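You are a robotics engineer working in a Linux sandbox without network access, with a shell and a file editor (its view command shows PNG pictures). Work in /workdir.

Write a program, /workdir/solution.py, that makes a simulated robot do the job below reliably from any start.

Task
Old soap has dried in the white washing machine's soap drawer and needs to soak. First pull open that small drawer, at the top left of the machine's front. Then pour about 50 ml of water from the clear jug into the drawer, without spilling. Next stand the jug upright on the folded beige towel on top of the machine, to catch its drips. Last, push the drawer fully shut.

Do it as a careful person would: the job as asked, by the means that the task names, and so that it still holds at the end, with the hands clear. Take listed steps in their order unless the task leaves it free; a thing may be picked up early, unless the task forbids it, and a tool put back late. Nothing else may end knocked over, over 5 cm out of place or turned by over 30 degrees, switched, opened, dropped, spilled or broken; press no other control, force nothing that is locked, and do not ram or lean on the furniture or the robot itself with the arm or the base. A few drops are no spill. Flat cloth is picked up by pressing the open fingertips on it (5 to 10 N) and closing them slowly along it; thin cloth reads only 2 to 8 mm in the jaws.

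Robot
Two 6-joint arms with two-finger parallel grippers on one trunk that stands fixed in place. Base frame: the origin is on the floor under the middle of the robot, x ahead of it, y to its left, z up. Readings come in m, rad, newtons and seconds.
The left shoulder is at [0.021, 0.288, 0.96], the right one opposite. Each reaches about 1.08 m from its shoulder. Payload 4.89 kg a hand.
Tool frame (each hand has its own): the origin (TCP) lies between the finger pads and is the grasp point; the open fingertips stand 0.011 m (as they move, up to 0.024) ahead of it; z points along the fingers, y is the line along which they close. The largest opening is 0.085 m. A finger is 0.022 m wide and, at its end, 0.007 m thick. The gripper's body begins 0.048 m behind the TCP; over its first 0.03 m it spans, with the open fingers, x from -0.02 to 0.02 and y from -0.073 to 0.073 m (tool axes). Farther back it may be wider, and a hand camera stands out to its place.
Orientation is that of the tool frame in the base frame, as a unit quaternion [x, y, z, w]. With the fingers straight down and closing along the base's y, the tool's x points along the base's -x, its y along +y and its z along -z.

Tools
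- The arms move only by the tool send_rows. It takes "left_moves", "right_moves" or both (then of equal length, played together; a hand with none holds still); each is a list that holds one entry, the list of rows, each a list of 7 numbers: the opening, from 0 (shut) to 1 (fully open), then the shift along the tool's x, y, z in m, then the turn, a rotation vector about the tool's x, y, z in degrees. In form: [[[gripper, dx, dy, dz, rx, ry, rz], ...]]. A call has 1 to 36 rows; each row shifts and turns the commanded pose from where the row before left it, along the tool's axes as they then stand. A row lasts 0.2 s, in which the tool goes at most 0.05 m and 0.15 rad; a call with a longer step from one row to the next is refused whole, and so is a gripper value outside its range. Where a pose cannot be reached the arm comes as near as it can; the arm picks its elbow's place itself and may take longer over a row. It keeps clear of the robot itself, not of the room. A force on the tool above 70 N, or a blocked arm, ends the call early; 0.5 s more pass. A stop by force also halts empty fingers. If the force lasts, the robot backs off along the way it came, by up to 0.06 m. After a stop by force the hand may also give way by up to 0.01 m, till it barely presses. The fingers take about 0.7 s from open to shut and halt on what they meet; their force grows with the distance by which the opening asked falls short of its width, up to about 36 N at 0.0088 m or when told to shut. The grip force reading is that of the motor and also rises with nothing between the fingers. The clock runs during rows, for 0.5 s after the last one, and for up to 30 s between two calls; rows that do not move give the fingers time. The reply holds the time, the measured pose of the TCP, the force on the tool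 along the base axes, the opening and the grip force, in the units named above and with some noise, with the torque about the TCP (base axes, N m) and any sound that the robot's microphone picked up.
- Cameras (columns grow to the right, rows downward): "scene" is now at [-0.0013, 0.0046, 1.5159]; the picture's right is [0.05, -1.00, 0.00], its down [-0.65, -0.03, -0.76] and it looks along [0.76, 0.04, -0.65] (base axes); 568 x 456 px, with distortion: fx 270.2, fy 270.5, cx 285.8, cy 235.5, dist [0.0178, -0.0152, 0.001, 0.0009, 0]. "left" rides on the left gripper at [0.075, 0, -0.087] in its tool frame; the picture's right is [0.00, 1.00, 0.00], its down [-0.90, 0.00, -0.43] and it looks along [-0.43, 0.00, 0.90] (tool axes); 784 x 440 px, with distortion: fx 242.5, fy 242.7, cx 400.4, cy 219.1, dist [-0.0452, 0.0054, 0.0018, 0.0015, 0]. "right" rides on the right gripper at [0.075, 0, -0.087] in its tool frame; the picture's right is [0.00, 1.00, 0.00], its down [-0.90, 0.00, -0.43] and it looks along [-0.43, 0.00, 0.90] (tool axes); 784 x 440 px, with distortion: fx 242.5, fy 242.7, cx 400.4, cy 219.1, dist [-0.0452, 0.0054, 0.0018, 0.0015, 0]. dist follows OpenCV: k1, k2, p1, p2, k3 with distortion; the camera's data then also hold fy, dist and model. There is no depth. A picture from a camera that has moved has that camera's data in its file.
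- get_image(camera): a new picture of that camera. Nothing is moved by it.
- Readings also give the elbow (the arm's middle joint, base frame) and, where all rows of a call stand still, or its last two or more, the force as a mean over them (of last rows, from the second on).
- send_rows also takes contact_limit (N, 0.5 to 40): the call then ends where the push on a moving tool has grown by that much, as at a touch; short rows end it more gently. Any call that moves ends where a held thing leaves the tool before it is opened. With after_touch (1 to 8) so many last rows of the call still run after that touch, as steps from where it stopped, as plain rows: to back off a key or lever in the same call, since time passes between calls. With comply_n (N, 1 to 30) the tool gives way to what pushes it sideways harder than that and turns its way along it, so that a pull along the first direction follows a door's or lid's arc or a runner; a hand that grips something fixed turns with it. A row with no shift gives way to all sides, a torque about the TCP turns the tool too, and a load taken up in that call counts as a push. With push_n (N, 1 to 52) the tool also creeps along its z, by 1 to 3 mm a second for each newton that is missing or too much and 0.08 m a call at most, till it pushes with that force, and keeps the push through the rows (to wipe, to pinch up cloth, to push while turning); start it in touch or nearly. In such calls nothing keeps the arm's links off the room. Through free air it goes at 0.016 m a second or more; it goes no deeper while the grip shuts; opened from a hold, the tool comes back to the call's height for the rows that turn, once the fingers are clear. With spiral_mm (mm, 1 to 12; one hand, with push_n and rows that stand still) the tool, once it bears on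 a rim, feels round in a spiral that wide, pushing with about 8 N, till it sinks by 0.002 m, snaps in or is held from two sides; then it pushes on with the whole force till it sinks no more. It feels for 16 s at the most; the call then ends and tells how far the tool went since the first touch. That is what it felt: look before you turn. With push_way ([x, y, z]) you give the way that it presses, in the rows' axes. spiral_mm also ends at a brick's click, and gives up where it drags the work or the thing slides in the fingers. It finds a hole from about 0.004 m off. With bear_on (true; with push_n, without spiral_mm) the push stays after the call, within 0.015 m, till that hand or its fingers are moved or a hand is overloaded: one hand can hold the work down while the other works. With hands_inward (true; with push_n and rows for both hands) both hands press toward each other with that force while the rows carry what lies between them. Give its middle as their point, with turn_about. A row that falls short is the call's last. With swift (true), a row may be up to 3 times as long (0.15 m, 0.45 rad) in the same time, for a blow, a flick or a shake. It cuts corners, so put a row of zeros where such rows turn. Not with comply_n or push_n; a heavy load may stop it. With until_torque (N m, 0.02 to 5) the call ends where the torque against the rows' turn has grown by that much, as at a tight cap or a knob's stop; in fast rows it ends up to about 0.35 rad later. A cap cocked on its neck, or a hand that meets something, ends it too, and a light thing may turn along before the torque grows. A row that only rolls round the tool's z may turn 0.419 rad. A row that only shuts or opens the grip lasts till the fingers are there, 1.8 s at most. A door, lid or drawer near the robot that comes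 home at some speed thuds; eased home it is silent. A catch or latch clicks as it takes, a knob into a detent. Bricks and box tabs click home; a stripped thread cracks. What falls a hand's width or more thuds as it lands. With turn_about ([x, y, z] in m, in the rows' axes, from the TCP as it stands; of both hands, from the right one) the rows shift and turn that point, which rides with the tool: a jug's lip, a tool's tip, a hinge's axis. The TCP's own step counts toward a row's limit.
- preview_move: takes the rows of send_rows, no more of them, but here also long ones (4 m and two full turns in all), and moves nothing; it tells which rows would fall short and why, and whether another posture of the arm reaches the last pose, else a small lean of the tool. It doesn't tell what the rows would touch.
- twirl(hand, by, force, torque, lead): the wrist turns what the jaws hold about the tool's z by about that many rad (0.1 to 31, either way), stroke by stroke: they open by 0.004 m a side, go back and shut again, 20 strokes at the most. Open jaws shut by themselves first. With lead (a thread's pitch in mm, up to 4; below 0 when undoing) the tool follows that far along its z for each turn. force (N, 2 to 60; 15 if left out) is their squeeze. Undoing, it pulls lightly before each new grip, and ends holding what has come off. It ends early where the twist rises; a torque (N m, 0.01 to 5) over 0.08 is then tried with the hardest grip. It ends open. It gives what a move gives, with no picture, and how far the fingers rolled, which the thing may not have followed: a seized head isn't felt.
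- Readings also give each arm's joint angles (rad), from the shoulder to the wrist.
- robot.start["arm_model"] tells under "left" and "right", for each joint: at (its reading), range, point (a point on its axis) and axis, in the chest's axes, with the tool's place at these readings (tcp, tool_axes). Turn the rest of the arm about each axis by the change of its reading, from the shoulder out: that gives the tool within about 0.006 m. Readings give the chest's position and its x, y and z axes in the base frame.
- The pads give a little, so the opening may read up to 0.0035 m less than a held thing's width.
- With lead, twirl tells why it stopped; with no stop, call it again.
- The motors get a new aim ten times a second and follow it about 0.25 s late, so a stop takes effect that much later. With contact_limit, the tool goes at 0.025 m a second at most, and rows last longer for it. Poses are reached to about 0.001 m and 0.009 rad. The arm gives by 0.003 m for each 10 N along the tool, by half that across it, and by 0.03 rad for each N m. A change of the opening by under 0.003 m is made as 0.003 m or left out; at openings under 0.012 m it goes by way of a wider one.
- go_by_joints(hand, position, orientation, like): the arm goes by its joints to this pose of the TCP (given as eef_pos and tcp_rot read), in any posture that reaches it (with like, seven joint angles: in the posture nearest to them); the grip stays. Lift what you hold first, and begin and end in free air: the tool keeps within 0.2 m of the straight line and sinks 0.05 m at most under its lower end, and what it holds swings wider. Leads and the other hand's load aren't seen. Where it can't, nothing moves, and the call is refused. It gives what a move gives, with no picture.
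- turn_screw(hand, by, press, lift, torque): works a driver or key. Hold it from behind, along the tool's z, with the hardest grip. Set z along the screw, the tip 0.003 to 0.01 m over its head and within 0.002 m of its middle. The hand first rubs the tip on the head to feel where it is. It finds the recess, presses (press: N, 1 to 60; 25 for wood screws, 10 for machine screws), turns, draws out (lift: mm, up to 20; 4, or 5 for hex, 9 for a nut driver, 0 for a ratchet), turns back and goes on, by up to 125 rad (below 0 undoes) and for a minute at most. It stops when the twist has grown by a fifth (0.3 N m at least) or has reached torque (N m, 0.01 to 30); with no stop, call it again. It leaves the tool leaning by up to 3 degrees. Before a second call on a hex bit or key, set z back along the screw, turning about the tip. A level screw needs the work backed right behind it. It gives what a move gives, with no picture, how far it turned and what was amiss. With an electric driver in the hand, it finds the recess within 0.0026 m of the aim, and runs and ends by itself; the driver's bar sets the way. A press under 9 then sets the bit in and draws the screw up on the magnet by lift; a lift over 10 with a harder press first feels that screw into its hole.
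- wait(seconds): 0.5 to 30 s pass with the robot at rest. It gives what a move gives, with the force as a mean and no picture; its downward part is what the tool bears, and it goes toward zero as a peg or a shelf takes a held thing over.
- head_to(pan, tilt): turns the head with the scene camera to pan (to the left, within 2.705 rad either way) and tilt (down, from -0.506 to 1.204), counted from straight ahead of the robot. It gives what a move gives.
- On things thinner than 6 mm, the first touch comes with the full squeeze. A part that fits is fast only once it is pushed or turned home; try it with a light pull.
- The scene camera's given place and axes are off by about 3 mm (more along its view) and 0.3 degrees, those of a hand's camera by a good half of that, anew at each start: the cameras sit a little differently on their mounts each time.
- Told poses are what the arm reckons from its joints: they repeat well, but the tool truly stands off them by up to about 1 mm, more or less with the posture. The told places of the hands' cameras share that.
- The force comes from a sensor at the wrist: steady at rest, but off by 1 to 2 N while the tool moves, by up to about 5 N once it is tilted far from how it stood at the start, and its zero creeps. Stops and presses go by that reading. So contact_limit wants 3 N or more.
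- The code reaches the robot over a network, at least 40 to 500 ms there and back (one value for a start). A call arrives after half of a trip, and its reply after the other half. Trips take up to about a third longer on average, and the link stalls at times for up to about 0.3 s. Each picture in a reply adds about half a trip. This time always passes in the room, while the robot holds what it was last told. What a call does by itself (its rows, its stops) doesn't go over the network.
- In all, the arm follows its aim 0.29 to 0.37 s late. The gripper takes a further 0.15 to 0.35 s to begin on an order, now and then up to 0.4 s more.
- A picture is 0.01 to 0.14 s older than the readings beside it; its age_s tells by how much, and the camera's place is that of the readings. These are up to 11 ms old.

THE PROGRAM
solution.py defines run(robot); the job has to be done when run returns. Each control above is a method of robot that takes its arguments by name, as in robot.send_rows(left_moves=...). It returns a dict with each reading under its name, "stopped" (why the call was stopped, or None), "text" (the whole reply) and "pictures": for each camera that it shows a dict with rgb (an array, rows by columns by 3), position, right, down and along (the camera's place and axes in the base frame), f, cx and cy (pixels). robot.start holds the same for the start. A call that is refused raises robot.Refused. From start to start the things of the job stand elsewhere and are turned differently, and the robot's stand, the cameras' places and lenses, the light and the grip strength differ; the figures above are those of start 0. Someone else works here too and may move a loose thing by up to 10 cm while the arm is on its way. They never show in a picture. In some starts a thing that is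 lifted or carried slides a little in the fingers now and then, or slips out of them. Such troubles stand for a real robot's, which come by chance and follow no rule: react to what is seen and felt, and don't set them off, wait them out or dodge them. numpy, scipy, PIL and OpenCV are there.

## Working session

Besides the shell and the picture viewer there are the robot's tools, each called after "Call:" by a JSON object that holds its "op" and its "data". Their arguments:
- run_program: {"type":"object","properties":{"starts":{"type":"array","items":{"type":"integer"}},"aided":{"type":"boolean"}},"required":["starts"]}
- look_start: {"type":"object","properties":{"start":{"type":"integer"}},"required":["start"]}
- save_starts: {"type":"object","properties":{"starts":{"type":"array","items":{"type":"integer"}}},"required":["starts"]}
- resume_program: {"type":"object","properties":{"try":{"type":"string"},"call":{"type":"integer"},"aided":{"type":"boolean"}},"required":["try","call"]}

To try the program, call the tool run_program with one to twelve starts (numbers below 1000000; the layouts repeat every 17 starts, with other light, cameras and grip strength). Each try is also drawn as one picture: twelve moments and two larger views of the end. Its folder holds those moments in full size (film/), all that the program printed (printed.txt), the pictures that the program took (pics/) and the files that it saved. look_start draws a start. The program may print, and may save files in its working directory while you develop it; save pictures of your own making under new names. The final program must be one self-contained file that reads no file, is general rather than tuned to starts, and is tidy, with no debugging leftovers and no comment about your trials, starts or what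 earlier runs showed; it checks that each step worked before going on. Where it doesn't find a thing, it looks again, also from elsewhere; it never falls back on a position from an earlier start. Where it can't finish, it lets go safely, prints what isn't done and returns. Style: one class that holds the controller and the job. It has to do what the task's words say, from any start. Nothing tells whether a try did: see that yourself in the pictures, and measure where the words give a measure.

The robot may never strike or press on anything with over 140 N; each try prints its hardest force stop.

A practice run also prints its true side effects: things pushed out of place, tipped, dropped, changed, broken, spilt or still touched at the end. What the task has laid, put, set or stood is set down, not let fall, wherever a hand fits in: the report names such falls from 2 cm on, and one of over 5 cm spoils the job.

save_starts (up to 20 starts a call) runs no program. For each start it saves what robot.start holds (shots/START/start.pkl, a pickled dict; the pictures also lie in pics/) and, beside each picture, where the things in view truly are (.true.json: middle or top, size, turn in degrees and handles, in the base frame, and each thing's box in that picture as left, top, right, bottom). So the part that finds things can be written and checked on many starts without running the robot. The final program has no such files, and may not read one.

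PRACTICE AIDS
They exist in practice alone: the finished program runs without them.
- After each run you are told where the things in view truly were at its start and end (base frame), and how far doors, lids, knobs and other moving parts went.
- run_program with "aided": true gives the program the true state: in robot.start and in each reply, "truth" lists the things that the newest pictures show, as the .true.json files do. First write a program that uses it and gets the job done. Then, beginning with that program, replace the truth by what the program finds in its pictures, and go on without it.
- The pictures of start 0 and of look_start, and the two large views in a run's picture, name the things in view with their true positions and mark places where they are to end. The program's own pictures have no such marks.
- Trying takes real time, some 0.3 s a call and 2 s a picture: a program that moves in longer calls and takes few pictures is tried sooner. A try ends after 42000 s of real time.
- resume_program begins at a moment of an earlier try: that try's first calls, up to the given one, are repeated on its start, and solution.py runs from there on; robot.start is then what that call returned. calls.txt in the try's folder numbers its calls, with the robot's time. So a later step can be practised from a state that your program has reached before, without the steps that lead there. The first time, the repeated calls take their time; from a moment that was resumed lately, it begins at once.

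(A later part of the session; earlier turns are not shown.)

View /tmp/z.png

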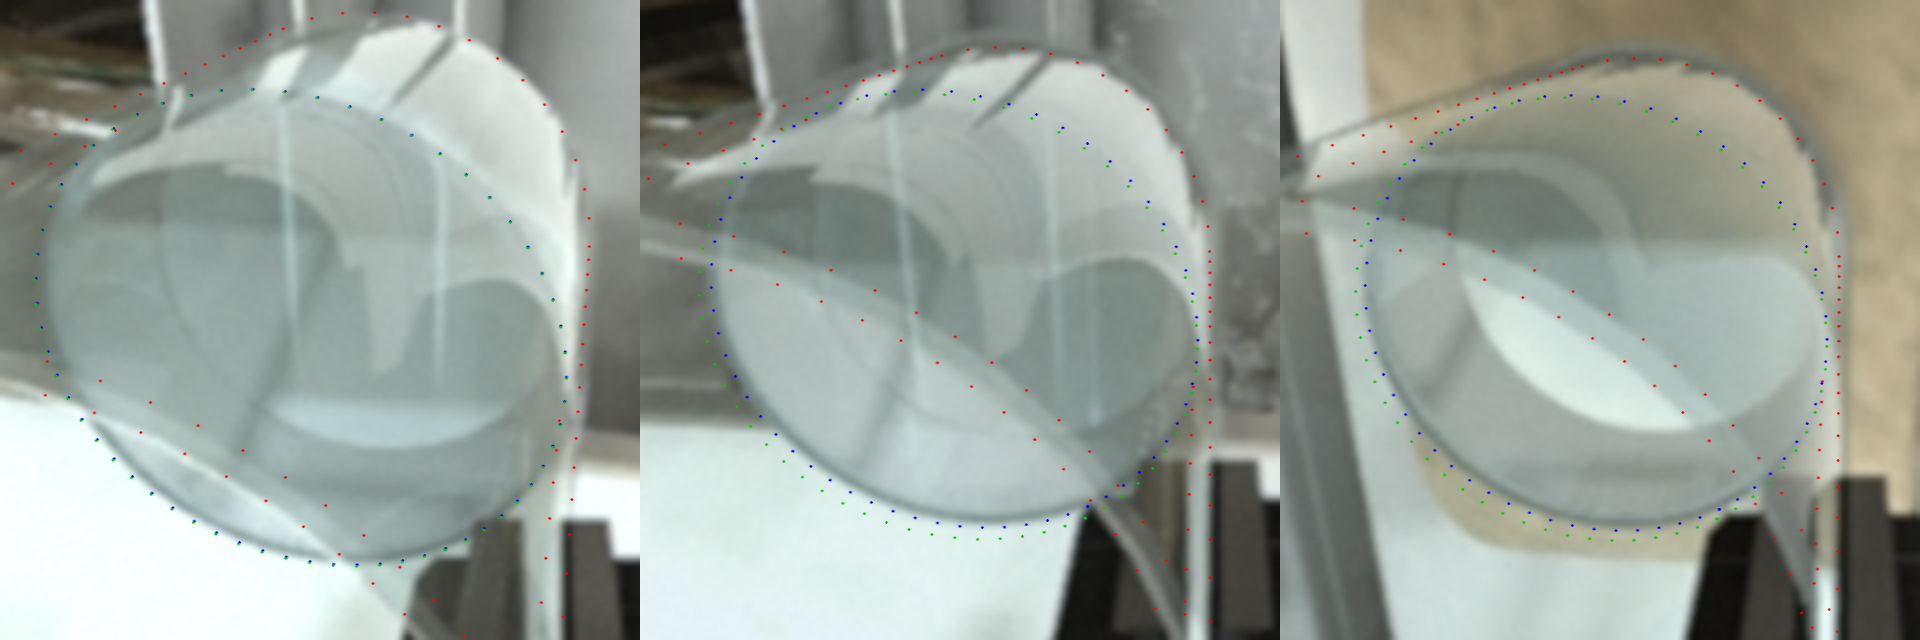

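```bash
cd /workdir; cat dev/mk.sh; ls dev; cat dev/p0_head.py dev/p1_arm.py
```

```text
#!/bin/sh
cd /workdir; cat dev/p0_head.py dev/p1_arm.py dev/p2_plan.py dev/p3_see.py dev/p5_job.py dev/$1.py > solution.py; python3 -m pyflakes solution.py 2>/dev/null; python3 -c "import ast;ast.parse(open('solution.py').read())"; wc solution.py
b1.py
b2.py
base.py
c1.py
c2.py
cam.py
d1.py
d2.py
d3.py
d4.py
d5.py
d6.py
data.py
e1.py
e2.py
e3.py
e4.py
e5.py
e6.py
e7.py
fake.py
g1.py
g10.py
g11.py
g2.py
g3.py
g4.py
g5.py
g6.py
g7.py
g8.py
g9.py
good_020.py
h1.py
j1.py
j2.py
j3.py
j4.py
j5.py
j6.py
k0.py
kin.py
lay.py
m1.py
m2.py
mk.sh
mont.py
off.py
p0_head.py
p1_arm.py
p2_plan.py
p3_see.py
p4_tmp.py
p5_job.py
pour0.py
show.py
showp.py
sub.py
t.py
t1.py
t2.py
t3.py
t4.py
t_path.py
t_plan.py
t_plan2.py
t_side.py
t_tip.py
tail.py
vis.py
w_data.py
w_exp.py
w_exp2.py
w_log.py
w_test.py
z1.py
z2.py
z3.py
z4.py
"""Open the soap drawer, pour 50 ml into it, stand the jug on the towel and shut the drawer.

Poses are 4x4 matrices, often stacked. The machine's frame lies on the floor under the grip of the
shut drawer, x into the machine and y to the left. The jug's lies in its foot, x toward the handle.
"""
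from itertools import product

import cv2
import numpy as np
from scipy.spatial.transform import Rotation, Slerp

X, Y, Z = np.eye(3)
SIDE = {"left": 1, "right": -1}
JOINT_LOW = np.array([-2.967, -1.658, 0.25, -1.152, 0.2, -3.054])
JOINT_HIGH = np.array([2.967, 1.955, 2.862, 4.765, 2.94, 3.054])
HAND_CAMERA = np.array([0.075, 0.0, -0.087])
ROW_SECONDS, CALL_SECONDS, GUARDED_SPEED = 0.2, 3.9, 0.025

TOP = 0.85
TOWEL_TOP, TOWEL_PRESSED = 0.905, 0.894
DRAWER_OUT = 0.18
LIFT = 0.018
DOSE = 50.0
EXCESS = 3.1
SHUT_DEPTH = 0.002
TRAY_SIDE, TRAY_RIM = 0.082, 0.814
LIP = [-0.057, 0.06]
NARROW_GAP, WIDE_GAP = 0.007, 0.028
JUG_HEIGHT, FOOT_RADIUS, RIM_RADIUS = 0.16, 0.0488, 0.0535
FLARE = (RIM_RADIUS - FOOT_RADIUS) / JUG_HEIGHT
WALL, FLOOR = 0.003, 0.004
PINCH_RADIUS = 0.0515


def shift(*offset):
    offset = np.stack(np.broadcast_arrays(*offset), -1) if len(offset) == 3 else np.asarray(offset[0])
    pose = np.tile(np.eye(4), offset.shape[:-1] + (1, 1))
    pose[..., :3, 3] = offset
    return pose


def turn(axis, angle):
    pose = np.tile(np.eye(4), np.shape(angle) + (1, 1))
    first, second = (axis + 1) % 3, (axis + 2) % 3
    pose[..., first, first] = pose[..., second, second] = np.cos(angle)
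    pose[..., second, first] = np.sin(angle)
    pose[..., first, second] = -np.sin(angle)
    return pose


def apply(pose, points):
    return np.asarray(points) @ np.swapaxes(pose[..., :3, :3], -1, -2) + pose[..., None, :3, 3]


def heading(pose):
    return np.arctan2(pose[..., 1, 0], pose[..., 0, 0])


def wrapped(angle):
    return (angle + np.pi) % (2 * np.pi) - np.pi


def smooth(part):
    part = np.clip(part, 0, 1)
    return part * part * (3 - 2 * part)


def pointing(pitch, bearing=0.0):
    """Tool turned to point pitch degrees below the level, with its camera underneath."""
    return turn(2, np.radians(bearing)) @ turn(1, np.radians(90 + np.asarray(pitch)))


def polar(radius, angle, height):
    return np.stack(np.broadcast_arrays(radius * np.cos(angle), radius * np.sin(angle), height), -1)


def ring(radius, height, count):
    return polar(radius, np.linspace(0, 2 * np.pi, count + 1), height)


def radius_at(height):
    return FOOT_RADIUS + FLARE * height


def outline(corners, step):
    legs = [np.linspace(a, b, max(1, round(norm(np.subtract(a, b)) / step)), endpoint=False)
            for a, b in zip(corners, corners[1:])]
    return np.vstack(legs + [corners[-1]])


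def planar(places):
    return shift(places[..., 0], places[..., 1], 0) @ turn(2, places[..., 2])


def grid(*ranges):
    return np.array(list(product(*ranges)), float)


inv = np.linalg.inv
norm = np.linalg.norm


class SoapDrawerJob:
    def __init__(self, robot):
        self.robot = robot
        self.state = robot.start
        self.aim = {hand: self.measured(hand) for hand in SIDE}
        self.grip = {hand: 1.0 for hand in SIDE}
        self.random = np.random.default_rng(0)
        self.machine = self.jug = self.towel = self.bottle = None
        self.opening = 0.0
        self.felt = False
        self.holder = self.hold = None
        self.empty_weight = 0.0

    # ---- Arm model and clearances ----

    @staticmethod
    def links(hand, joints):
        """Poses along the arm, from the shoulder to the tool."""
        side, q = SIDE[hand], np.moveaxis(joints, -1, 0)
        mount = np.array([[-1, 0, 0, 0], [0, 0, -side, 0], [0, -side, 0, 0], [0, 0, 0, 1]])
        chain = [shift(0.06, 0.42 * side, 0.96) @ turn(2, -side * q[0]) @ shift(0, -0.138 * side, 0)]
        for link in (turn(1, q[1]) @ shift(0, 0, 0.425), shift(0, 0.131 * side, 0),
                     turn(1, q[2]) @ shift(0, 0, 0.392), shift(0, -0.127 * side, 0),
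                     turn(1, -q[3]) @ shift(0.1, 0, 0),
                     turn(0, side * q[4]) @ turn(1, q[5]) @ mount @ shift(0, 0, 0.242)):
            chain.append(chain[-1] @ link)
        return chain

    @staticmethod
    def joints(hand, pose):
        """Joint angles in the arm's working posture; out of reach the elbow comes out straight."""
        side = SIDE[hand]
        wrist = pose[..., :3, 3] - 0.242 * pose[..., :3, 2] - [0.06, 0.42 * side, 0.96]
        reach = np.sqrt(np.maximum(wrist[..., 0] ** 2 + wrist[..., 1] ** 2 - 0.134 ** 2, 0))
        swing = np.arctan2(wrist[..., 1], wrist[..., 0]) + np.arctan2(0.134 * side, reach)
        mount = np.array([[-1, 0, 0], [0, 0, -side], [0, -side, 0]])
        rest = side * (turn(2, -swing) @ pose)[..., :3, :3] @ mount
        pitch = np.arctan2(rest[..., 0, 1], rest[..., 2, 1])
        out, up = reach - 0.1 * np.cos(pitch), wrist[..., 2] + 0.1 * np.sin(pitch)
        elbow = np.arccos(np.clip((out ** 2 + up ** 2 - 0.425 ** 2 - 0.392 ** 2) / (2 * 0.425 * 0.392), -1, 1))
        shoulder = np.arctan2(out, up) - np.arctan2(0.392 * np.sin(elbow), 0.425 + 0.392 * np.cos(elbow))
        return np.stack([-side * swing, shoulder, elbow, wrapped(shoulder + elbow - pitch - 1.8) + 1.8,
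                         np.arccos(np.clip(side * rest[..., 1, 1], -1, 1)),
                         np.arctan2(rest[..., 1, 0], -rest[..., 1, 2])], -1)

    def balls(self, hand, pose, grip):
        """Centres and radii of balls that cover the hand and the arm."""
        finger = 0.043 * grip + 0.004
        parts = np.array([[0, way * y, z, radius] for way in (1, -1) for y, z, radius in
                          ((finger, 0.008, 0.012), (finger + 0.004, -0.015, 0.015),
                           (finger + 0.012, -0.04, 0.018), (finger / 2 + 0.028, -0.07, 0.022))]
                         + [[0.075, 0, -0.097, 0.03], [0.04, 0, -0.11, 0.03]]
                         + [[0, 0, -back, 0.045] for back in (0.1, 0.14, 0.18)])
        chain = [link[..., :3, 3] for link in self.links(hand, self.joints(hand, pose))]
        arm = [chain[i] + (chain[i + 1] - chain[i]) * part for i in (0, 2) for part in np.linspace(0, 1, 7)]
        arm = np.stack(arm + chain[4:6], -2)
        return (np.concatenate([apply(pose, parts[:, :3]), arm], -2),
                np.concatenate([parts[:, 3], np.full(arm.shape[-2], 0.065)]))

    @staticmethod
    def jug_points():
        wall = [ring(np.interp(z, [0, JUG_HEIGHT], [FOOT_RADIUS, RIM_RADIUS]), z, 12)[1:]
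                for z in np.linspace(0, JUG_HEIGHT, 9)]
        return np.vstack(wall + [grid([0.098], [-0.015, 0.015], np.linspace(0.035, 0.147, 6))])

    def obstacles(self, skip):
        """Boxes (pose, low corner, high corner, rounding) of what the arms must keep clear of."""
        drawer = self.machine @ shift(-self.opening, 0, 0)
        boxes = [("machine", self.machine, (0.02, -0.49, 0), (0.6, 0.11, TOP), 0),
                 ("door", self.machine, (-0.06, -0.45, 0), (0.1, 0.06, 0.68), 0),
                 ("dial", self.machine, (-0.008, -0.21, 0.75), (0.1, -0.16, 0.8), 0),
                 ("dryer", self.machine, (-0.02, -1.2, 0), (0.6, -0.5, 0.86), 0),
                 ("basket", self.machine, (0.12, -1.2, 0), (0.6, -0.59, 1.13), 0.06),
                 ("wall", self.machine, (0.6, -2, 0), (1, 2, 2), 0),
                 ("rack", self.machine, (0, 0.42, 0), (0.6, 1.2, 1.2), 0),
                 ("fridge", self.machine, (-0.7, 0.53, 0), (0, 1.2, 1.17), 0),
                 ("drawer", drawer, (0.03, -0.09, 0.73), (0.22, TRAY_SIDE, TRAY_RIM), 0),
                 ("drawer", drawer, (0.021, -0.105, 0.73), (0.041, 0.105, 0.823), 0),
                 ("drawer", drawer, (0, -0.06, 0.741), (0.03, 0.06, 0.765), 0),
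                 ("bottle", self.bottle, (-0.016, -0.053, -1), (0.016, 0.053, 0.23), 0.03),
                 ("bottle", self.bottle, (0, 0, -1), (0, 0, 0.285), 0.035),
                 ("towel", self.towel, (-0.1, -0.07, -1), (0.1, 0.07, TOWEL_TOP - TOP), 0.02),
                 ("jug", self.jug, (0, 0, -1), (0, 0, JUG_HEIGHT), RIM_RADIUS),
                 ("jug", self.jug, (0, 0, -1), (0.085, 0, 0.147), 0.013)]
        return [box[1:] for box in boxes if box[0] not in skip and box[1] is not None]

    def distance(self, points, skip=()):
        """Distance of each point from the nearest obstacle, below zero inside one."""
        nearest = np.inf
        for pose, low, high, rounding in self.obstacles(skip):
            local = apply(inv(pose), points)
            over = np.maximum(low - local, local - high)
            aside = np.hypot(*np.moveaxis(np.maximum(over[..., :2], 0), -1, 0))
            aside += np.minimum(np.maximum(over[..., 0], over[..., 1]), 0) - rounding
            above = over[..., 2]
            nearest = np.minimum(nearest, np.hypot(np.maximum(aside, 0), np.maximum(above, 0))
                                 + np.minimum(np.maximum(aside, above), 0))
        return nearest

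    def leeway(self, hand, pose, hold=None, skip=(), grip=None):
        """Room to spare at each tool pose, in m; a tenth of a joint's spare angle counts as well."""
        grip = (self.grip[hand] if hold is None else 0.45) if grip is None else grip
        skip = skip if hold is None else (*skip, "jug")
        other = "left" if hand == "right" else "right"
        joints = self.joints(hand, pose)
        centres, radii = self.balls(hand, pose, grip)
        others = self.balls(other, self.aim[other], self.grip[other])[0]
        spare = [0.1 * np.minimum(joints - JOINT_LOW, JOINT_HIGH - joints).min(-1),
                 centres[..., -1, 0] - 0.22,
                 norm(centres[..., None, :] - others[8:], axis=-1).min((-1, -2)) - 0.16,
                 (self.distance(centres, skip) - radii).min(-1)]
        if hold is not None:
            spare.append(self.distance(apply(pose @ inv(hold), self.jug_points()), skip).min(-1))
        return np.min(spare, 0)

    # ---- Moving ----

    def measured(self, hand):
        pose = shift(self.state[hand + "_eef_pos"])
        pose[:3, :3] = Rotation.from_quat(self.state[hand + "_tcp_rot"]).as_matrix()
        return pose

    @staticmethod
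    def paced(poses, stride=0.04, spin=0.13, eased=False):
        """Poses, one for each row, along the straight legs between the given ones."""
        poses = np.array(poses)
        turns = Rotation.from_matrix(poses[:, :3, :3])
        effort = np.maximum(norm(np.diff(poses[:, :3, 3], axis=0), axis=1) / stride,
                            (turns[:-1].inv() * turns[1:]).magnitude() / spin)
        marks = np.concatenate([[0], np.cumsum(effort + 1e-6)])
        part = np.linspace(0, 1, int(np.ceil(marks[-1] * (1.5 if eased else 1))) + 1)[1:]
        at = np.minimum(smooth(part) if eased else part, 1) * marks[-1]
        rows = shift(*[np.interp(at, marks, poses[:, axis, 3]) for axis in range(3)])
        rows[:, :3, :3] = Slerp(marks, turns)(at).as_matrix()
        return rows

    def send(self, hand, poses, **options):
        """Sends one row for each pose in a single call. Gives why it ended short of the last, or None."""
        steps = inv([self.aim[hand], *poses[:-1]]) @ poses
        rows = np.column_stack([np.full(len(steps), self.grip[hand]), steps[:, :3, 3],
                                Rotation.from_matrix(steps[:, :3, :3]).as_rotvec(degrees=True)])
        excuse = "out of reach"
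        try:
            self.state = self.robot.send_rows(**{hand + "_moves": [rows.tolist()]}, **options)
        except self.robot.Refused as refusal:
            self.state, excuse = self.robot.wait(seconds=0.5), str(refusal)
        miss = inv(poses[-1]) @ self.measured(hand)
        twist = Rotation.from_matrix(miss[:3, :3]).as_rotvec()
        short = self.state["stopped"] or (excuse if norm(miss[:3, 3]) > 0.015 or norm(twist) > 0.08 else None)
        trust = 1.0 if short else 0.4
        self.aim[hand] = poses[-1] @ shift(trust * miss[:3, 3])
        self.aim[hand][:3, :3] = poses[-1, :3, :3] @ Rotation.from_rotvec(trust * twist).as_matrix()
        return short

    def play(self, hand, poses, **options):
        """Goes through the poses in calls of a few seconds. Tells whether a touch or a slip ended the move."""
        guarded = "contact_limit" in options
        strides = norm(np.diff(np.array([self.aim[hand], *poses])[:, :3, 3], axis=0), axis=1)
        times = np.cumsum(np.maximum(ROW_SECONDS, guarded * strides / GUARDED_SPEED))
        breaks = np.linspace(0, times[-1], int(times[-1] / CALL_SECONDS) + 2)[1:-1]
        for part in np.split(np.array(poses), np.searchsorted(times, breaks)):
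            short = self.send(hand, part, **options)
            if short and (self.holder or guarded and self.state["stopped"]):
                return True
            if short:
                raise RuntimeError(f"the {hand} arm stopped short ({short})")
        return False

    def slide(self, hand, *goals, stride=0.04, spin=0.13, eased=False, **options):
        return self.play(hand, self.paced([self.aim[hand], *goals], stride, spin, eased), **options)

    def set_grip(self, hand, opening):
        self.grip[hand] = opening
        self.play(hand, [self.aim[hand]] * 5)

    def route(self, hand, goal):
        """A clear way for the empty hand, straight in the joints or by up to two places between."""
        ends = np.array([self.aim[hand], goal])
        wanted = np.minimum(self.leeway(hand, ends) - 0.004, 0.025)
        start, end = self.joints(hand, ends)
        for attempt in range(600):
            spread, margin = 0.03 + 0.004 * (attempt % 50), np.interp(attempt, [100, 500], [0.025, 0.01])
            stops = [start, end]
            if attempt:
                stops[1:1] = [self.joints(hand, shift(self.random.normal([-spread / 4, 0, spread], spread / 2))
                                          @ self.links(hand, start + (end - start) * part)[-1])
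                              for part in np.sort(self.random.random(1 + attempt % 2))]
            legs = [np.linspace(a, b, 2 + int(np.abs(b - a).max() / 0.04)) for a, b in zip(stops, stops[1:])]
            poses = self.links(hand, np.vstack(legs))[-1]
            from_ends = norm(poses[:, None, :3, 3] - ends[:, :3, 3], axis=-1)
            if np.all(self.leeway(hand, poses) >= np.minimum(margin, (wanted + 0.1 * from_ends).min(1))):
                return [*poses[1:-1], goal]
        raise RuntimeError(f"the {hand} arm has no clear way")

    def travel(self, hand, goal):
        self.slide(hand, *self.route(hand, goal))

    @staticmethod
    def rest_pose(hand):
        return shift(0.36, 0.55 * SIDE[hand], 1.28) @ pointing(90)

    def carry_route(self, hand, hold, start, goal):
        """Tool poses that take the upright jug from start to goal clear of everything, or None."""
        wanted = min(0.013, self.leeway(hand, np.array([start, goal]) @ hold, hold).min() - 0.003)
        short_turn = wrapped(heading(goal) - heading(start))
        front = apply(self.machine, [[0.06, -0.08, 0]])[0]
        for spin, height, detour, span in product((short_turn, short_turn - np.copysign(2 * np.pi, short_turn)),
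                                                  (0, TOWEL_TOP + LIFT, TOWEL_TOP + 0.07), (0, 1),
                                                  ((0, 1), (0.5, 1), (0, 0.5))):
            part = np.linspace(0, 1, 41)
            ends = np.array([start[:3, 3], goal[:3, 3]])
            middle = front if detour else ends.mean(0)
            across = shift(*[np.interp(part, [0, 0.5, 1], [ends[0, i], middle[i], ends[1, i]]) for i in (0, 1)],
                           max(height, *ends[:, 2]))
            across = across @ turn(2, heading(start) + spin * np.interp(part, span, [0, 1]))
            poses = np.array([start, *across, goal]) @ hold
            if self.leeway(hand, self.paced(poses, 0.015, 0.07), hold).min() >= wanted:
                return poses
        return None
```

```bash
cd /workdir; cat dev/p5_job.py; cat dev/tail.py; cat dev/w_log.py
```

```text
    # ---- Looking around ----

    def rest(self):
        for hand in SIDE:
            self.travel(hand, self.rest_pose(hand))

    def get_ready(self):
        for hand in SIDE:
            rest = self.rest_pose(hand)
            self.slide(hand, shift(0, 0, rest[2, 3] - self.aim[hand][2, 3]) @ self.aim[hand], rest)
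        self.find_machine()
        self.survey()

    def views_of_top(self):
        yield self.look("scene")
        for across in (-0.05, -0.25):
            self.grip["right"] = 1.0
            self.travel("right", self.machine @ self.viewpoint([0.22, across, TOP], 0.48, 60, 0))
            yield self.look("right")

    def survey(self):
        for picture in self.views_of_top():
            self.jug = self.towel = self.bottle = None
            self.jug = self.glimpse_jug(picture)
            self.see_bottle([picture])
            if self.see_towel([picture]) and self.jug is not None:
                return
        raise RuntimeError("the jug or the towel is not to be seen on the machine")

    def find_jug(self):
        for attempt in range(4):
            pictures, poses = [], []
            for bearing in ((50, -5), (35, 10))[attempt % 2]:
                picture = self.look_at("right", self.jug[:3, 3] + 0.08 * Z, bearing)
                pose, score = (None, 0) if picture is None else self.fit_jug(picture, self.jug, 0.12)
                if score > 0.5:
                    pictures.append(picture)
                    poses.append(pose)
                    self.jug = self.standing(pose)
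            if len(poses) >= (2 if attempt < 2 else 1) and norm((poses[0] - poses[-1])[:3, 3]) < 0.015:
                self.jug = shift(self.jug[:3, 3]) @ turn(2, self.fit_handle(pictures, poses))
                self.see_bottle(pictures)
                return
            if not poses:
                self.rest()
                self.survey()
        raise RuntimeError("the jug is not to be seen standing on the machine")

    def jug_still_there(self, hand):
        pose, score = self.fit_jug(self.look(hand), self.jug, 0.016)
        moved = norm((pose - self.jug)[:2, 3])
        if score > 0.45:
            self.jug = self.standing(pose)
        return score > 0.45 and moved < 0.011

    # ---- The drawer ----

    def depth(self):
        """How far the right hand's TCP has come along the drawer's way, from the grip of the shut drawer."""
        return (inv(self.machine) @ self.measured("right"))[0, 3]

    def view_drawer(self):
        self.grip["right"] = 1.0
        self.travel("right", self.machine @ self.viewpoint([-0.06, -0.03, 0.82], 0.3, 58, 0))
        return self.look("right")

    def inspect_drawer(self):
        seen = self.seen_opening(self.view_drawer())
        if abs(seen - self.opening) > 0.012:
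            self.opening = seen

    def pull_by_grip(self):
        """Pinches the drawer's grip and draws it out as far as the trunk leaves room for the wrist."""
        level = pointing(2, 15) @ turn(2, -np.pi / 2)
        before = self.machine @ shift(-self.opening - 0.04, 0, 0.7545) @ level
        inward = self.machine[:3, 0]
        self.grip["right"] = 0.55
        self.travel("right", shift(0.15 * Z) @ before @ turn(0, -0.3))
        self.slide("right", shift(0.1 * Z) @ before, before)
        if not self.slide("right", shift(0.06 * inward) @ before, contact_limit=4):
            self.slide("right", before)
            return
        if not self.felt and abs(self.depth()) < 0.012:
            self.machine, self.felt = self.machine @ shift(self.depth(), 0, 0), True
        self.opening = max(0.0, -self.depth())
        self.slide("right", shift(-0.004 * inward) @ self.aim["right"])
        self.set_grip("right", 0)
        if 0.015 < self.state["right_width"] < 0.035:
            wrist = (self.aim["right"] @ shift(0, 0, -0.242))[0, 3]
            pull = np.clip(wrist - 0.252, 0.02, 0.085)
            self.slide("right", shift(-pull * inward) @ self.aim["right"], stride=0.01)
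            self.opening += pull
        self.set_grip("right", 0.55)
        clear = shift(-0.028 * inward) @ self.aim["right"]
        self.slide("right", clear, shift(0.1 * Z) @ clear, shift(0.15 * Z) @ clear @ turn(0, -0.3))

    def pull_by_wall(self):
        """Hooks the shut fingers behind the drawer's front and draws it the rest of the way."""
        def at(opening, height):
            return self.machine @ shift(0.057 - opening, 0.039, height) @ pointing(85)

        self.grip["right"] = 0
        self.travel("right", at(self.opening - 0.01, 0.92))
        self.slide("right", at(self.opening - 0.01, 0.87))
        if not self.slide("right", at(self.opening - 0.01, 0.818), contact_limit=5):
            self.slide("right", at(DRAWER_OUT, 0.818), stride=0.01)
            self.slide("right", at(DRAWER_OUT - 0.012, 0.818))
            self.opening = DRAWER_OUT
        self.slide("right", shift(0.1 * Z) @ self.aim["right"])

    def open_drawer(self):
        self.refine_machine(self.view_drawer())
        for _ in range(6):
            if self.opening < 0.06:
                self.pull_by_grip()
            else:
                self.pull_by_wall()
            self.inspect_drawer()
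            if self.opening > DRAWER_OUT - 0.015:
                return
        raise RuntimeError("the drawer does not come out")

    def shut_drawer(self):
        """Eases the drawer in, so that its water stays inside, and presses it past its catch."""
        def at(depth):
            return self.machine @ shift(depth, 0, 0.806) @ pointing(60)

        for _ in range(3):
            self.grip["right"] = 0
            self.travel("right", shift(0.06 * Z) @ at(-self.opening - 0.03))
            self.slide("right", at(-self.opening - 0.03), at(-self.opening - 0.004), stride=0.02)
            self.slide("right", at(-0.01), stride=0.005)
            for force in (15, 25, 35, 40):
                self.slide("right", at(0.022), stride=0.0018, contact_limit=force)
                home = self.depth() > SHUT_DEPTH
                self.slide("right", at(-0.005), stride=0.005)
                if home:
                    break
            self.opening = 0.0
            self.slide("right", at(-0.05), shift(0.06 * Z) @ at(-0.06))
            self.inspect_drawer()
            if home and self.opening == 0:
                return
        raise RuntimeError("the drawer does not go home")

    # ---- Holding the jug ----

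    def held_jug(self):
        return self.aim[self.holder] @ inv(self.hold)

    def weight(self, hand):
        self.state = self.robot.wait(seconds=0.5)
        return -self.state[hand + "_mean force"][2]

    def hangs(self):
        return self.weight(self.holder) - self.empty_weight > 2.5 and self.state[self.holder + "_width"] > 0.0015

    def check_hold(self, upright=True):
        """Corrects the hold for what the jug has slid in the fingers. Gives the picture that shows it."""
        picture = self.look(self.holder)
        pose, score, _ = self.fit_hold(picture, upright)
        if score > 0.38:
            self.hold = inv(pose) @ self.aim[self.holder]
        return picture

    def firmly_held(self):
        return self.hold[2, 3] < JUG_HEIGHT - 0.012 and abs(self.hold[2, 1]) < 0.2

    def take(self, hand, hold):
        """Pinches the jug and lifts it a little. Tells whether it hangs in the hand."""
        self.grip[hand] = 0.45
        self.travel(hand, self.jug @ hold @ shift(0, 0, -0.075))
        if not self.jug_still_there(hand):
            return False
        self.slide(hand, self.jug @ hold @ shift(0, 0, -0.06))
        if self.slide(hand, self.jug @ hold, contact_limit=3.5) or not self.jug_still_there(hand):
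            self.withdraw(hand)
            return False
        self.slide(hand, self.jug @ hold)
        self.empty_weight = self.weight(hand)
        self.set_grip(hand, 0)
        self.holder, self.hold = hand, hold
        self.slide(hand, shift(LIFT * Z) @ self.aim[hand], stride=0.006)
        if not self.hangs():
            self.set_down()
            return False
        self.check_hold()
        return True

    def withdraw(self, hand):
        self.slide(hand, self.aim[hand] @ shift(0, 0, -0.075), stride=0.02)

    def release(self):
        hand, self.jug = self.holder, self.standing(self.held_jug())
        self.holder = self.hold = None
        self.set_grip(hand, 0.45)
        self.withdraw(hand)

    def set_down(self):
        """Lowers the jug till what is under it bears its weight, and lets go."""
        hand = self.holder
        drop = (self.held_jug() - self.standing(self.held_jug()))[2, 3]
        load = self.weight(hand) - self.empty_weight
        if load > 2:
            self.slide(hand, shift(-(drop + 0.014) * Z) @ self.aim[hand], stride=0.0025, contact_limit=3)
            for _ in range(25):
                if self.weight(hand) - self.empty_weight < max(1.5, 0.3 * load):
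                    break
                self.slide(hand, shift(-0.002 * Z) @ self.aim[hand])
        self.release()

    def could_stand(self):
        """Whether the whole foot of the held jug is over the bare top or over the towel."""
        foot = apply(self.standing(self.held_jug()), ring(0.04, 0, 8))
        on_top = np.all(np.abs(apply(inv(self.machine), foot)[:, :2] - [0.3, -0.19]) < [0.275, 0.3])
        on_towel = np.all(np.abs(apply(inv(self.towel), foot)[:, :2]) < [0.12, 0.09], 1)
        return on_towel.all() or on_top and not on_towel.any()

    def after_slip(self):
        """The jug's weight has left the hand: lets go of it, unless it can be lifted off an unsafe place."""
        hand = self.holder
        if not self.could_stand():
            for _ in range(3):
                self.set_grip(hand, 0)
                if self.state[hand + "_grasp_force"] > 12:
                    break
            if self.state[hand + "_width"] > 0.0015:
                self.hold = shift(0, 0, LIFT) @ self.hold
                self.slide(hand, shift(LIFT * Z) @ self.aim[hand], stride=0.006)
                if self.hangs():
                    return
        self.release()

    def carry(self, plan):
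        """Carries the jug along the route that plan gives. Returns a picture on arrival, None if the jug got away."""
        for _ in range(5):
            poses = plan()
            if poses is None:
                return None
            stopped = self.slide(self.holder, *poses, stride=0.015, spin=0.09, contact_limit=3.5)
            if not self.hangs():
                self.after_slip()
                stopped = True
            if not self.holder:
                return None
            picture = self.check_hold()
            if not stopped:
                return picture
            self.see_towel([picture, self.look("scene")])
        raise RuntimeError("something is in the jug's way")

    def carry_to(self, spots):
        return self.carry(lambda: self.landing_route(self.holder, self.hold, self.held_jug(), spots()))

    def put_aside(self):
        """Stands a held jug at the front of the top; with no clear way there, wherever it can stand."""
        if self.holder:
            self.carry_to(self.near_spots)
        if self.holder and not self.could_stand():
            jug = self.held_jug()
            places = np.array([[*jug[:2, 3], max(jug[2, 3], TOP + LIFT)], self.near_spots()[0] + LIFT * Z])
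            self.carry(lambda: shift(places) @ turn(2, heading(jug)) @ self.hold)
        if self.holder:
            self.set_down()

    def fetch(self):
        """Brings a jug that stands too far off for the right hand to the front of the machine."""
        self.rest()
        hand, hold = self.plan_fetch()
        self.take(hand, hold)
        self.put_aside()
        self.travel(hand, self.rest_pose(hand))

    def pick_up(self, to_pour):
        for _ in range(6):
            self.find_jug()
            hold = self.plan_pinch(to_pour)
            if hold is None:
                self.fetch()
            elif self.take("right", hold):
                return
        raise RuntimeError("the jug could not be picked up")

    # ---- Pouring ----

    def bring_over_drawer(self):
        """Ends with the jug upright and firmly held over the drawer; gives the direction to pour in."""
        def plan():
            swing, room = self.best_swing(self.hold)
            if room < 0.004 or not self.firmly_held():
                return None
            return self.carry_route("right", self.hold, self.held_jug(), self.pouring(self.hold, swing, 0))

        for _ in range(8):
            if not self.holder:
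                self.pick_up(True)
            swing, room = self.best_swing(self.hold)
            miss = inv(self.held_jug()) @ self.pouring(self.hold, swing, 0) - np.eye(4)
            if room >= 0.004 and self.firmly_held() and norm(miss[:3, 3]) < 0.008 and norm(miss[:3, :3]) < 0.1:
                return swing
            if self.carry(plan) is None:
                self.put_aside()
        raise RuntimeError("the jug could not be brought over the drawer")

    def gauge(self):
        """Millilitres in the held jug, once three pictures agree on its level."""
        levels = []
        for _ in range(8):
            self.state = self.robot.wait(seconds=0.5)
            pose, score, level = self.fit_hold(self.look("right"))
            if score > 0.38:
                self.hold = inv(pose) @ self.aim["right"]
                levels.append(level)
            if len(levels) >= 3 and np.ptp(levels[-3:]) < 0.0007:
                return self.volume(np.mean(levels[-3:]))
        if len(levels) < 3:
            raise RuntimeError("the water's level cannot be read")
        return self.volume(np.median(levels))

    def tip(self, swing, brimming, peak):
        """Tips the jug briefly to peak degrees and tells whether it got there.

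        Just short of brimming it looks how the jug sags in the fingers, then lowers the lip so that nothing splashes.
        """
        def eased(start, end, count):
            return start + (end - start) * (1 - np.cos(np.linspace(0, np.pi, count + 1)[1:])) / 2

        def path(tilts, gaps=WIDE_GAP):
            first, *poses = self.pouring(self.hold, swing, np.array(tilts), gaps) @ self.hold
            return np.array([*self.paced([self.aim["right"], first], 0.01, 0.05), *poses])

        pause = brimming - 8
        stopped = self.play("right", path(eased(0, pause, 22)), contact_limit=10)
        if not stopped:
            self.check_hold(upright=False)
            stopped = self.slide("right", self.pouring(self.hold, swing, pause, NARROW_GAP) @ self.hold,
                                 stride=0.008, spin=0.03, eased=True, contact_limit=6)
        if not stopped:
            tilts = [*eased(pause, peak, 7), *[peak] * 5, *eased(peak + 20, peak - 20, 14)[7:]]
            stopped = self.send("right", path(tilts, np.interp(range(len(tilts)), [12, 16], [NARROW_GAP, WIDE_GAP])))
        self.play("right", path(eased(np.degrees(np.arccos(min(self.held_jug()[2, 2], 1))), 0, 17)))
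        if not self.hangs():
            self.release()
            raise RuntimeError("the jug slipped out of the fingers while it was tipped")
        return not stopped

    def pour(self):
        self.bring_over_drawer()
        full = left = self.gauge()
        excess = EXCESS
        for _ in range(5):
            peak = self.brimming_tilt(full - DOSE) + excess
            tipped = self.tip(self.bring_over_drawer(), self.brimming_tilt(left), peak)
            left = self.gauge()
            if full - left > DOSE - 10:
                print(f"Poured about {full - left:.0f} ml.")
                return
            if tipped:
                excess = (excess + peak - self.brimming_tilt(left)) / 2
        raise RuntimeError(f"only about {full - left:.0f} ml came out")

    # ---- The towel ----

    def hover_over_towel(self):
        """Carries the jug over the middle of the towel, following it if it was moved. Tells whether it got there."""
        for _ in range(4):
            picture = self.carry_to(self.towel_spots)
            if picture is None:
                return False
            aimed = self.towel
            if not self.see_towel([picture, self.look("scene")]):
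                return False
            if norm((self.towel - aimed)[:2, 3]) < 0.012:
                return True
        return False

    def stands_on_towel(self):
        self.find_jug()
        self.rest()
        seen = self.see_towel([self.look("scene")])
        return seen and np.all(np.abs((inv(self.towel) @ self.jug)[:2, 3]) < [0.05, 0.038])

    def stand_on_towel(self):
        for _ in range(4):
            if not self.holder:
                self.pick_up(False)
            if self.hover_over_towel():
                self.set_down()
            else:
                self.put_aside()
            if self.stands_on_towel():
                return
        raise RuntimeError("the jug does not come to stand on the towel")

    # ---- The job ----

    def let_go(self):
        try:
            self.put_aside()
            if self.machine is not None:
                self.rest()
        except (RuntimeError, self.robot.Refused) as trouble:
            print(f"The hands could not be brought clear: {trouble}.")

    def run(self):
        steps = [("finding the things", self.get_ready), ("opening the drawer", self.open_drawer),
                 ("pouring the water", self.pour), ("standing the jug on the towel", self.stand_on_towel),
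                 ("shutting the drawer", self.shut_drawer)]
        for index, (_, step) in enumerate(steps):
            try:
                step()
            except (RuntimeError, self.robot.Refused) as trouble:
                print(f"Not done: {', '.join(name for name, _ in steps[index:])}; {trouble}.")
                break
        self.let_go()


def run(robot):
    SoapDrawerJob(robot).run()

import pickle, time, sys
np.set_printoptions(precision=4, suppress=True, linewidth=200)
class Dev(SoapDrawerJob):
    def __init__(s, robot):
        super().__init__(robot); s.T={}; s.n=0; s.t0=time.time(); s.note(robot.start)
    def note(s, rep):
        for t in rep.get('truth') or []: s.T[t['name']]=t
    def loc(s,P): return (P if s.machine is None else inv(s.machine)@P)[:3,3]
    def play(s, hand, poses, **kw):
        try: r=super().play(hand, poses, **kw)
        finally:
            st=s.state; print('  %s t%.1f w%.0f n%d'%(hand[0],st['time'],time.time()-s.t0,len(poses)), s.loc(s.measured(hand)), 'F',st[hand+'_contact_force'],'w',st[hand+'_width'],kw or '',(st['stopped'] or '')[:70],[l for l in st['text'].split('\n') if 'ound' in l] or '')
        return r
    def look(s, camera):
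        rep=s.robot.get_image(camera=camera); s.note(rep); s.n+=1; p=dict(rep['pictures'][camera],camera=camera); tag=sys._getframe(1).f_code.co_name.replace('_','')
        pickle.dump(dict(pic=p,truth=dict(s.T),state={k:v for k,v in s.state.items() if k!='pictures'},aim=dict(s.aim),grip=dict(s.grip),hold=s.hold,holder=s.holder,machine=s.machine,opening=s.opening,jug=s.jug,towel=s.towel,bottle=s.bottle,empty_weight=s.empty_weight),open('shot_%02d_%s_%s.pkl'%(s.n,tag,camera),'wb'))
        print(' shot',s.n,tag,camera)
        return p
    def weight(s,hand):
        w=super().weight(hand); print('  weight %.2f (%.2f)'%(w,w-s.empty_weight),'grip',s.state[hand+'_grasp_force']); return w
    def fit_hold(s,p,upright=True):
        pose,score,level=super().fit_hold(p,upright); h=inv(pose)@s.aim[s.holder]
        print(' HOLD score %.2f level %.4f (%.0f ml) z %.4f tilt %.1f'%(score,level,s.volume(level),h[2,3],np.degrees(np.arccos(pose[2,2]))),'change',np.round(Rotation.from_matrix((inv(s.held_jug())@pose)[:3,:3]).as_rotvec(degrees=True),1),'foot',s.loc(pose),'true tilt',s.T.get('water jug',{}).get('tilt'))
        return pose,score,level
    def fit_jug(s,p,g,r):
        pose,score=super().fit_jug(p,g,r); j=s.T.get('water jug'); e=''
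        if j: e=(pose-shift(*j['centre'][:2],j['foot_top_z'][0])@turn(2,np.radians(j['yaw']))@shift(0.024,0,0))[:3,3]
        print(' JUG %.2f'%score,s.loc(pose),'err',e); return pose,score
    def seen_opening(s,p):
        o=super().seen_opening(p); print(' OPENING %.3f'%o,s.T.get('washing machine soap drawer',{}).get('now')); return o
    def see_towel(s,ps):
        r=super().see_towel(ps); t=s.T.get('folded hand towel')
        print(' TOWEL',r,s.towel is not None and (s.loc(s.towel),t and s.towel[:2,3]-t['centre'][:2])); return r
def wrap(name):
    def f(s,*a):
        print('>',name,*[np.round(x,1) for x in a if np.isscalar(x) and not isinstance(x,str)]); r=getattr(SoapDrawerJob,name)(s,*a)
        if np.isscalar(r): print('<',name,r)
        return r
    setattr(Dev,name,f)
for n in 'survey find_jug open_drawer pull_by_grip pull_by_wall shut_drawer take set_down after_slip put_aside fetch bring_over_drawer gauge tip hover_over_towel stands_on_towel let_go'.split(): wrap(n)
def run(robot):
    d=Dev(robot); d.run(); d.look('scene'); print(' '*1500+'.')
```

```bash
cd /workdir; cat dev/p2_plan.py
```

```text
    # ---- Planning the jug's way ----

    @staticmethod
    def pinch(angle, side, lean):
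        """Tool pose in the jug's frame that pinches the wall under the rim, angle degrees off the handle."""
        height = np.interp(lean, [24, 34], [0.137, 0.144])
        return (turn(2, np.radians(angle)) @ shift(PINCH_RADIUS, 0, height) @ turn(1, FLARE)
                @ turn(2, -side * np.pi / 2) @ pointing(90 - lean))

    def pouring(self, hold, swing, tilt, gap=WIDE_GAP):
        """Poses of the jug tilted by these degrees over the wide compartment, this gap above the drawer's side."""
        slant = np.radians(np.maximum(tilt, 40)) + FLARE
        low = TRAY_RIM + (gap + (TRAY_SIDE - LIP[1]) * np.cos(slant)) / np.sin(slant)
        lip = shift(LIP[0], LIP[1] - (LIP[1] + 0.06) * 2 * smooth((44 - tilt) / 88),
                    low + (1.03 - low) * smooth((54 - tilt) / 46))
        return (self.machine @ lip @ turn(2, np.radians(90 + swing)) @ turn(1, -np.radians(tilt))
                @ shift(RIM_RADIUS, 0, -JUG_HEIGHT) @ turn(2, -np.arctan2(hold[1, 3], hold[0, 3])))

    def best_swing(self, hold):
        """The pouring direction, in degrees off square to the drawer, and the leeway it leaves."""
        swings = np.array([0, -10, 10, -20, 20])
        tilts = np.array([0, 15, 30, 40, 50, 60, 68, 76])
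        poses = np.array([self.pouring(hold, swing, tilts, NARROW_GAP) for swing in swings]) @ hold
        room = np.minimum(self.leeway("right", poses, hold, ("drawer",)).min(1),
                          3 * self.leeway("right", poses, hold).min(1))
        best = np.argmax(np.minimum(room, 0.018) - 1e-4 * np.abs(swings))
        return swings[best], room[best]

    def landings(self, hand, hold, start, spots):
        """Upright poses of the jug just over these spots that the hand reaches, the handiest first."""
        turns = np.radians(np.arange(-180, 180, 15))
        poses = (shift(spots)[:, None] @ turn(2, heading(start) + turns)).reshape(-1, 4, 4)
        tools = shift(0, 0, LIFT) @ poses @ hold
        room = np.minimum(self.leeway(hand, tools, hold),
                          self.leeway(hand, poses @ hold @ shift(0, 0, -0.07), skip=("jug",), grip=0.45))
        merit = np.minimum(room, 0.02) - 0.002 * np.tile(np.abs(turns), len(spots))
        merit -= 0.1 * norm(poses[:, :3, 3] - spots[0], axis=1)
        return [shift(0, 0, LIFT) @ poses[i] for i in np.argsort(-merit) if room[i] > 0.008]

    def landing_route(self, hand, hold, start, spots):
        for goal in self.landings(hand, hold, start, spots)[:6]:
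            poses = self.carry_route(hand, hold, start, goal)
            if poses is not None:
                return poses
        return None

    def towel_spots(self):
        return self.towel[:3, 3] + [[0, 0, TOWEL_TOP - TOP], [-0.012, -0.008, TOWEL_TOP - TOP]]

    def near_spots(self):
        """Free places at the front of the machine's top."""
        spots = apply(self.machine, grid([0.1, 0.14], [-0.06, -0.02, -0.1, 0.02, -0.15, -0.2], [TOP]))
        room = self.distance(spots + 0.03 * Z, ("machine", "drawer", "dial", "jug"))
        return spots[room > min(0.08, room.max() - 0.01)]

    def pinches(self, hand, widest):
        """Pinches on the standing jug that this hand reaches, the handiest first."""
        angles = [way * angle for way in (1, -1) for angle in range(40, widest + 1, 10)]
        choices = grid(angles, [1, -1], [4, 14, 24] if widest < 180 else [4, 14, 24, 34])
        holds = self.pinch(*choices.T)
        tools = self.jug @ holds
        stages = np.array([tools @ shift(0, 0, -0.07), tools, shift(0, 0, 0.03) @ tools])
        room = self.leeway(hand, stages, skip=("jug",), grip=0.45).min(0)
        facing = heading(self.jug) + np.radians(choices[:, 0]) - heading(self.machine)
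        merit = (np.minimum(room, 0.035) - 4e-4 * np.abs(choices[:, 2] - 10) - 1e-4 * np.abs(np.abs(choices[:, 0]) - 65)
                 - 0.004 * np.abs(wrapped(facing - np.pi / 2)) + 0.004 * choices[:, 1])
        return [holds[i] for i in np.argsort(-merit) if room[i] > 0.008]

    def plan_pinch(self, to_pour):
        """A pinch with which the right hand can do the rest of the job, or None."""
        lifted = shift(0, 0, LIFT) @ self.jug
        for hold in self.pinches("right", 120 if to_pour else 180):
            start = lifted
            if to_pour:
                swing, room = self.best_swing(hold)
                start = self.pouring(hold, swing, 0)
                if room < 0.012 or self.carry_route("right", hold, lifted, start) is None:
                    continue
            if self.landing_route("right", hold, start, self.towel_spots()) is not None:
                return hold
        return None

    def plan_fetch(self):
        """A hand and a pinch that bring the jug to the front of the machine."""
        for hand in SIDE:
            for hold in self.pinches(hand, 180)[:12]:
                if self.landing_route(hand, hold, shift(0, 0, LIFT) @ self.jug, self.near_spots()) is not None:
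                    return hand, hold
        raise RuntimeError("neither hand reaches the jug")

    @staticmethod
    def volume(level, tilt=0.0):
        """Millilitres in the jug tilted by these degrees when the water reaches this high on its low side."""
        heights = np.linspace(FLOOR, level, 401)
        heights = (heights[1:] + heights[:-1]) / 2
        radii = radius_at(heights) - WALL
        depths = (level - heights) / np.tan(np.radians(tilt) + 1e-9) - FLARE * (level - heights)
        wetted = np.arccos(np.clip(1 - depths / radii, -1, 1))
        return 1e6 * (level - FLOOR) * np.mean(radii ** 2 * (wetted - np.sin(2 * wetted) / 2))

    def brimming_tilt(self, millilitres):
        tilts = np.arange(85, 19, -1)
        return np.interp(millilitres, [self.volume(JUG_HEIGHT, tilt) for tilt in tilts], tilts)
```

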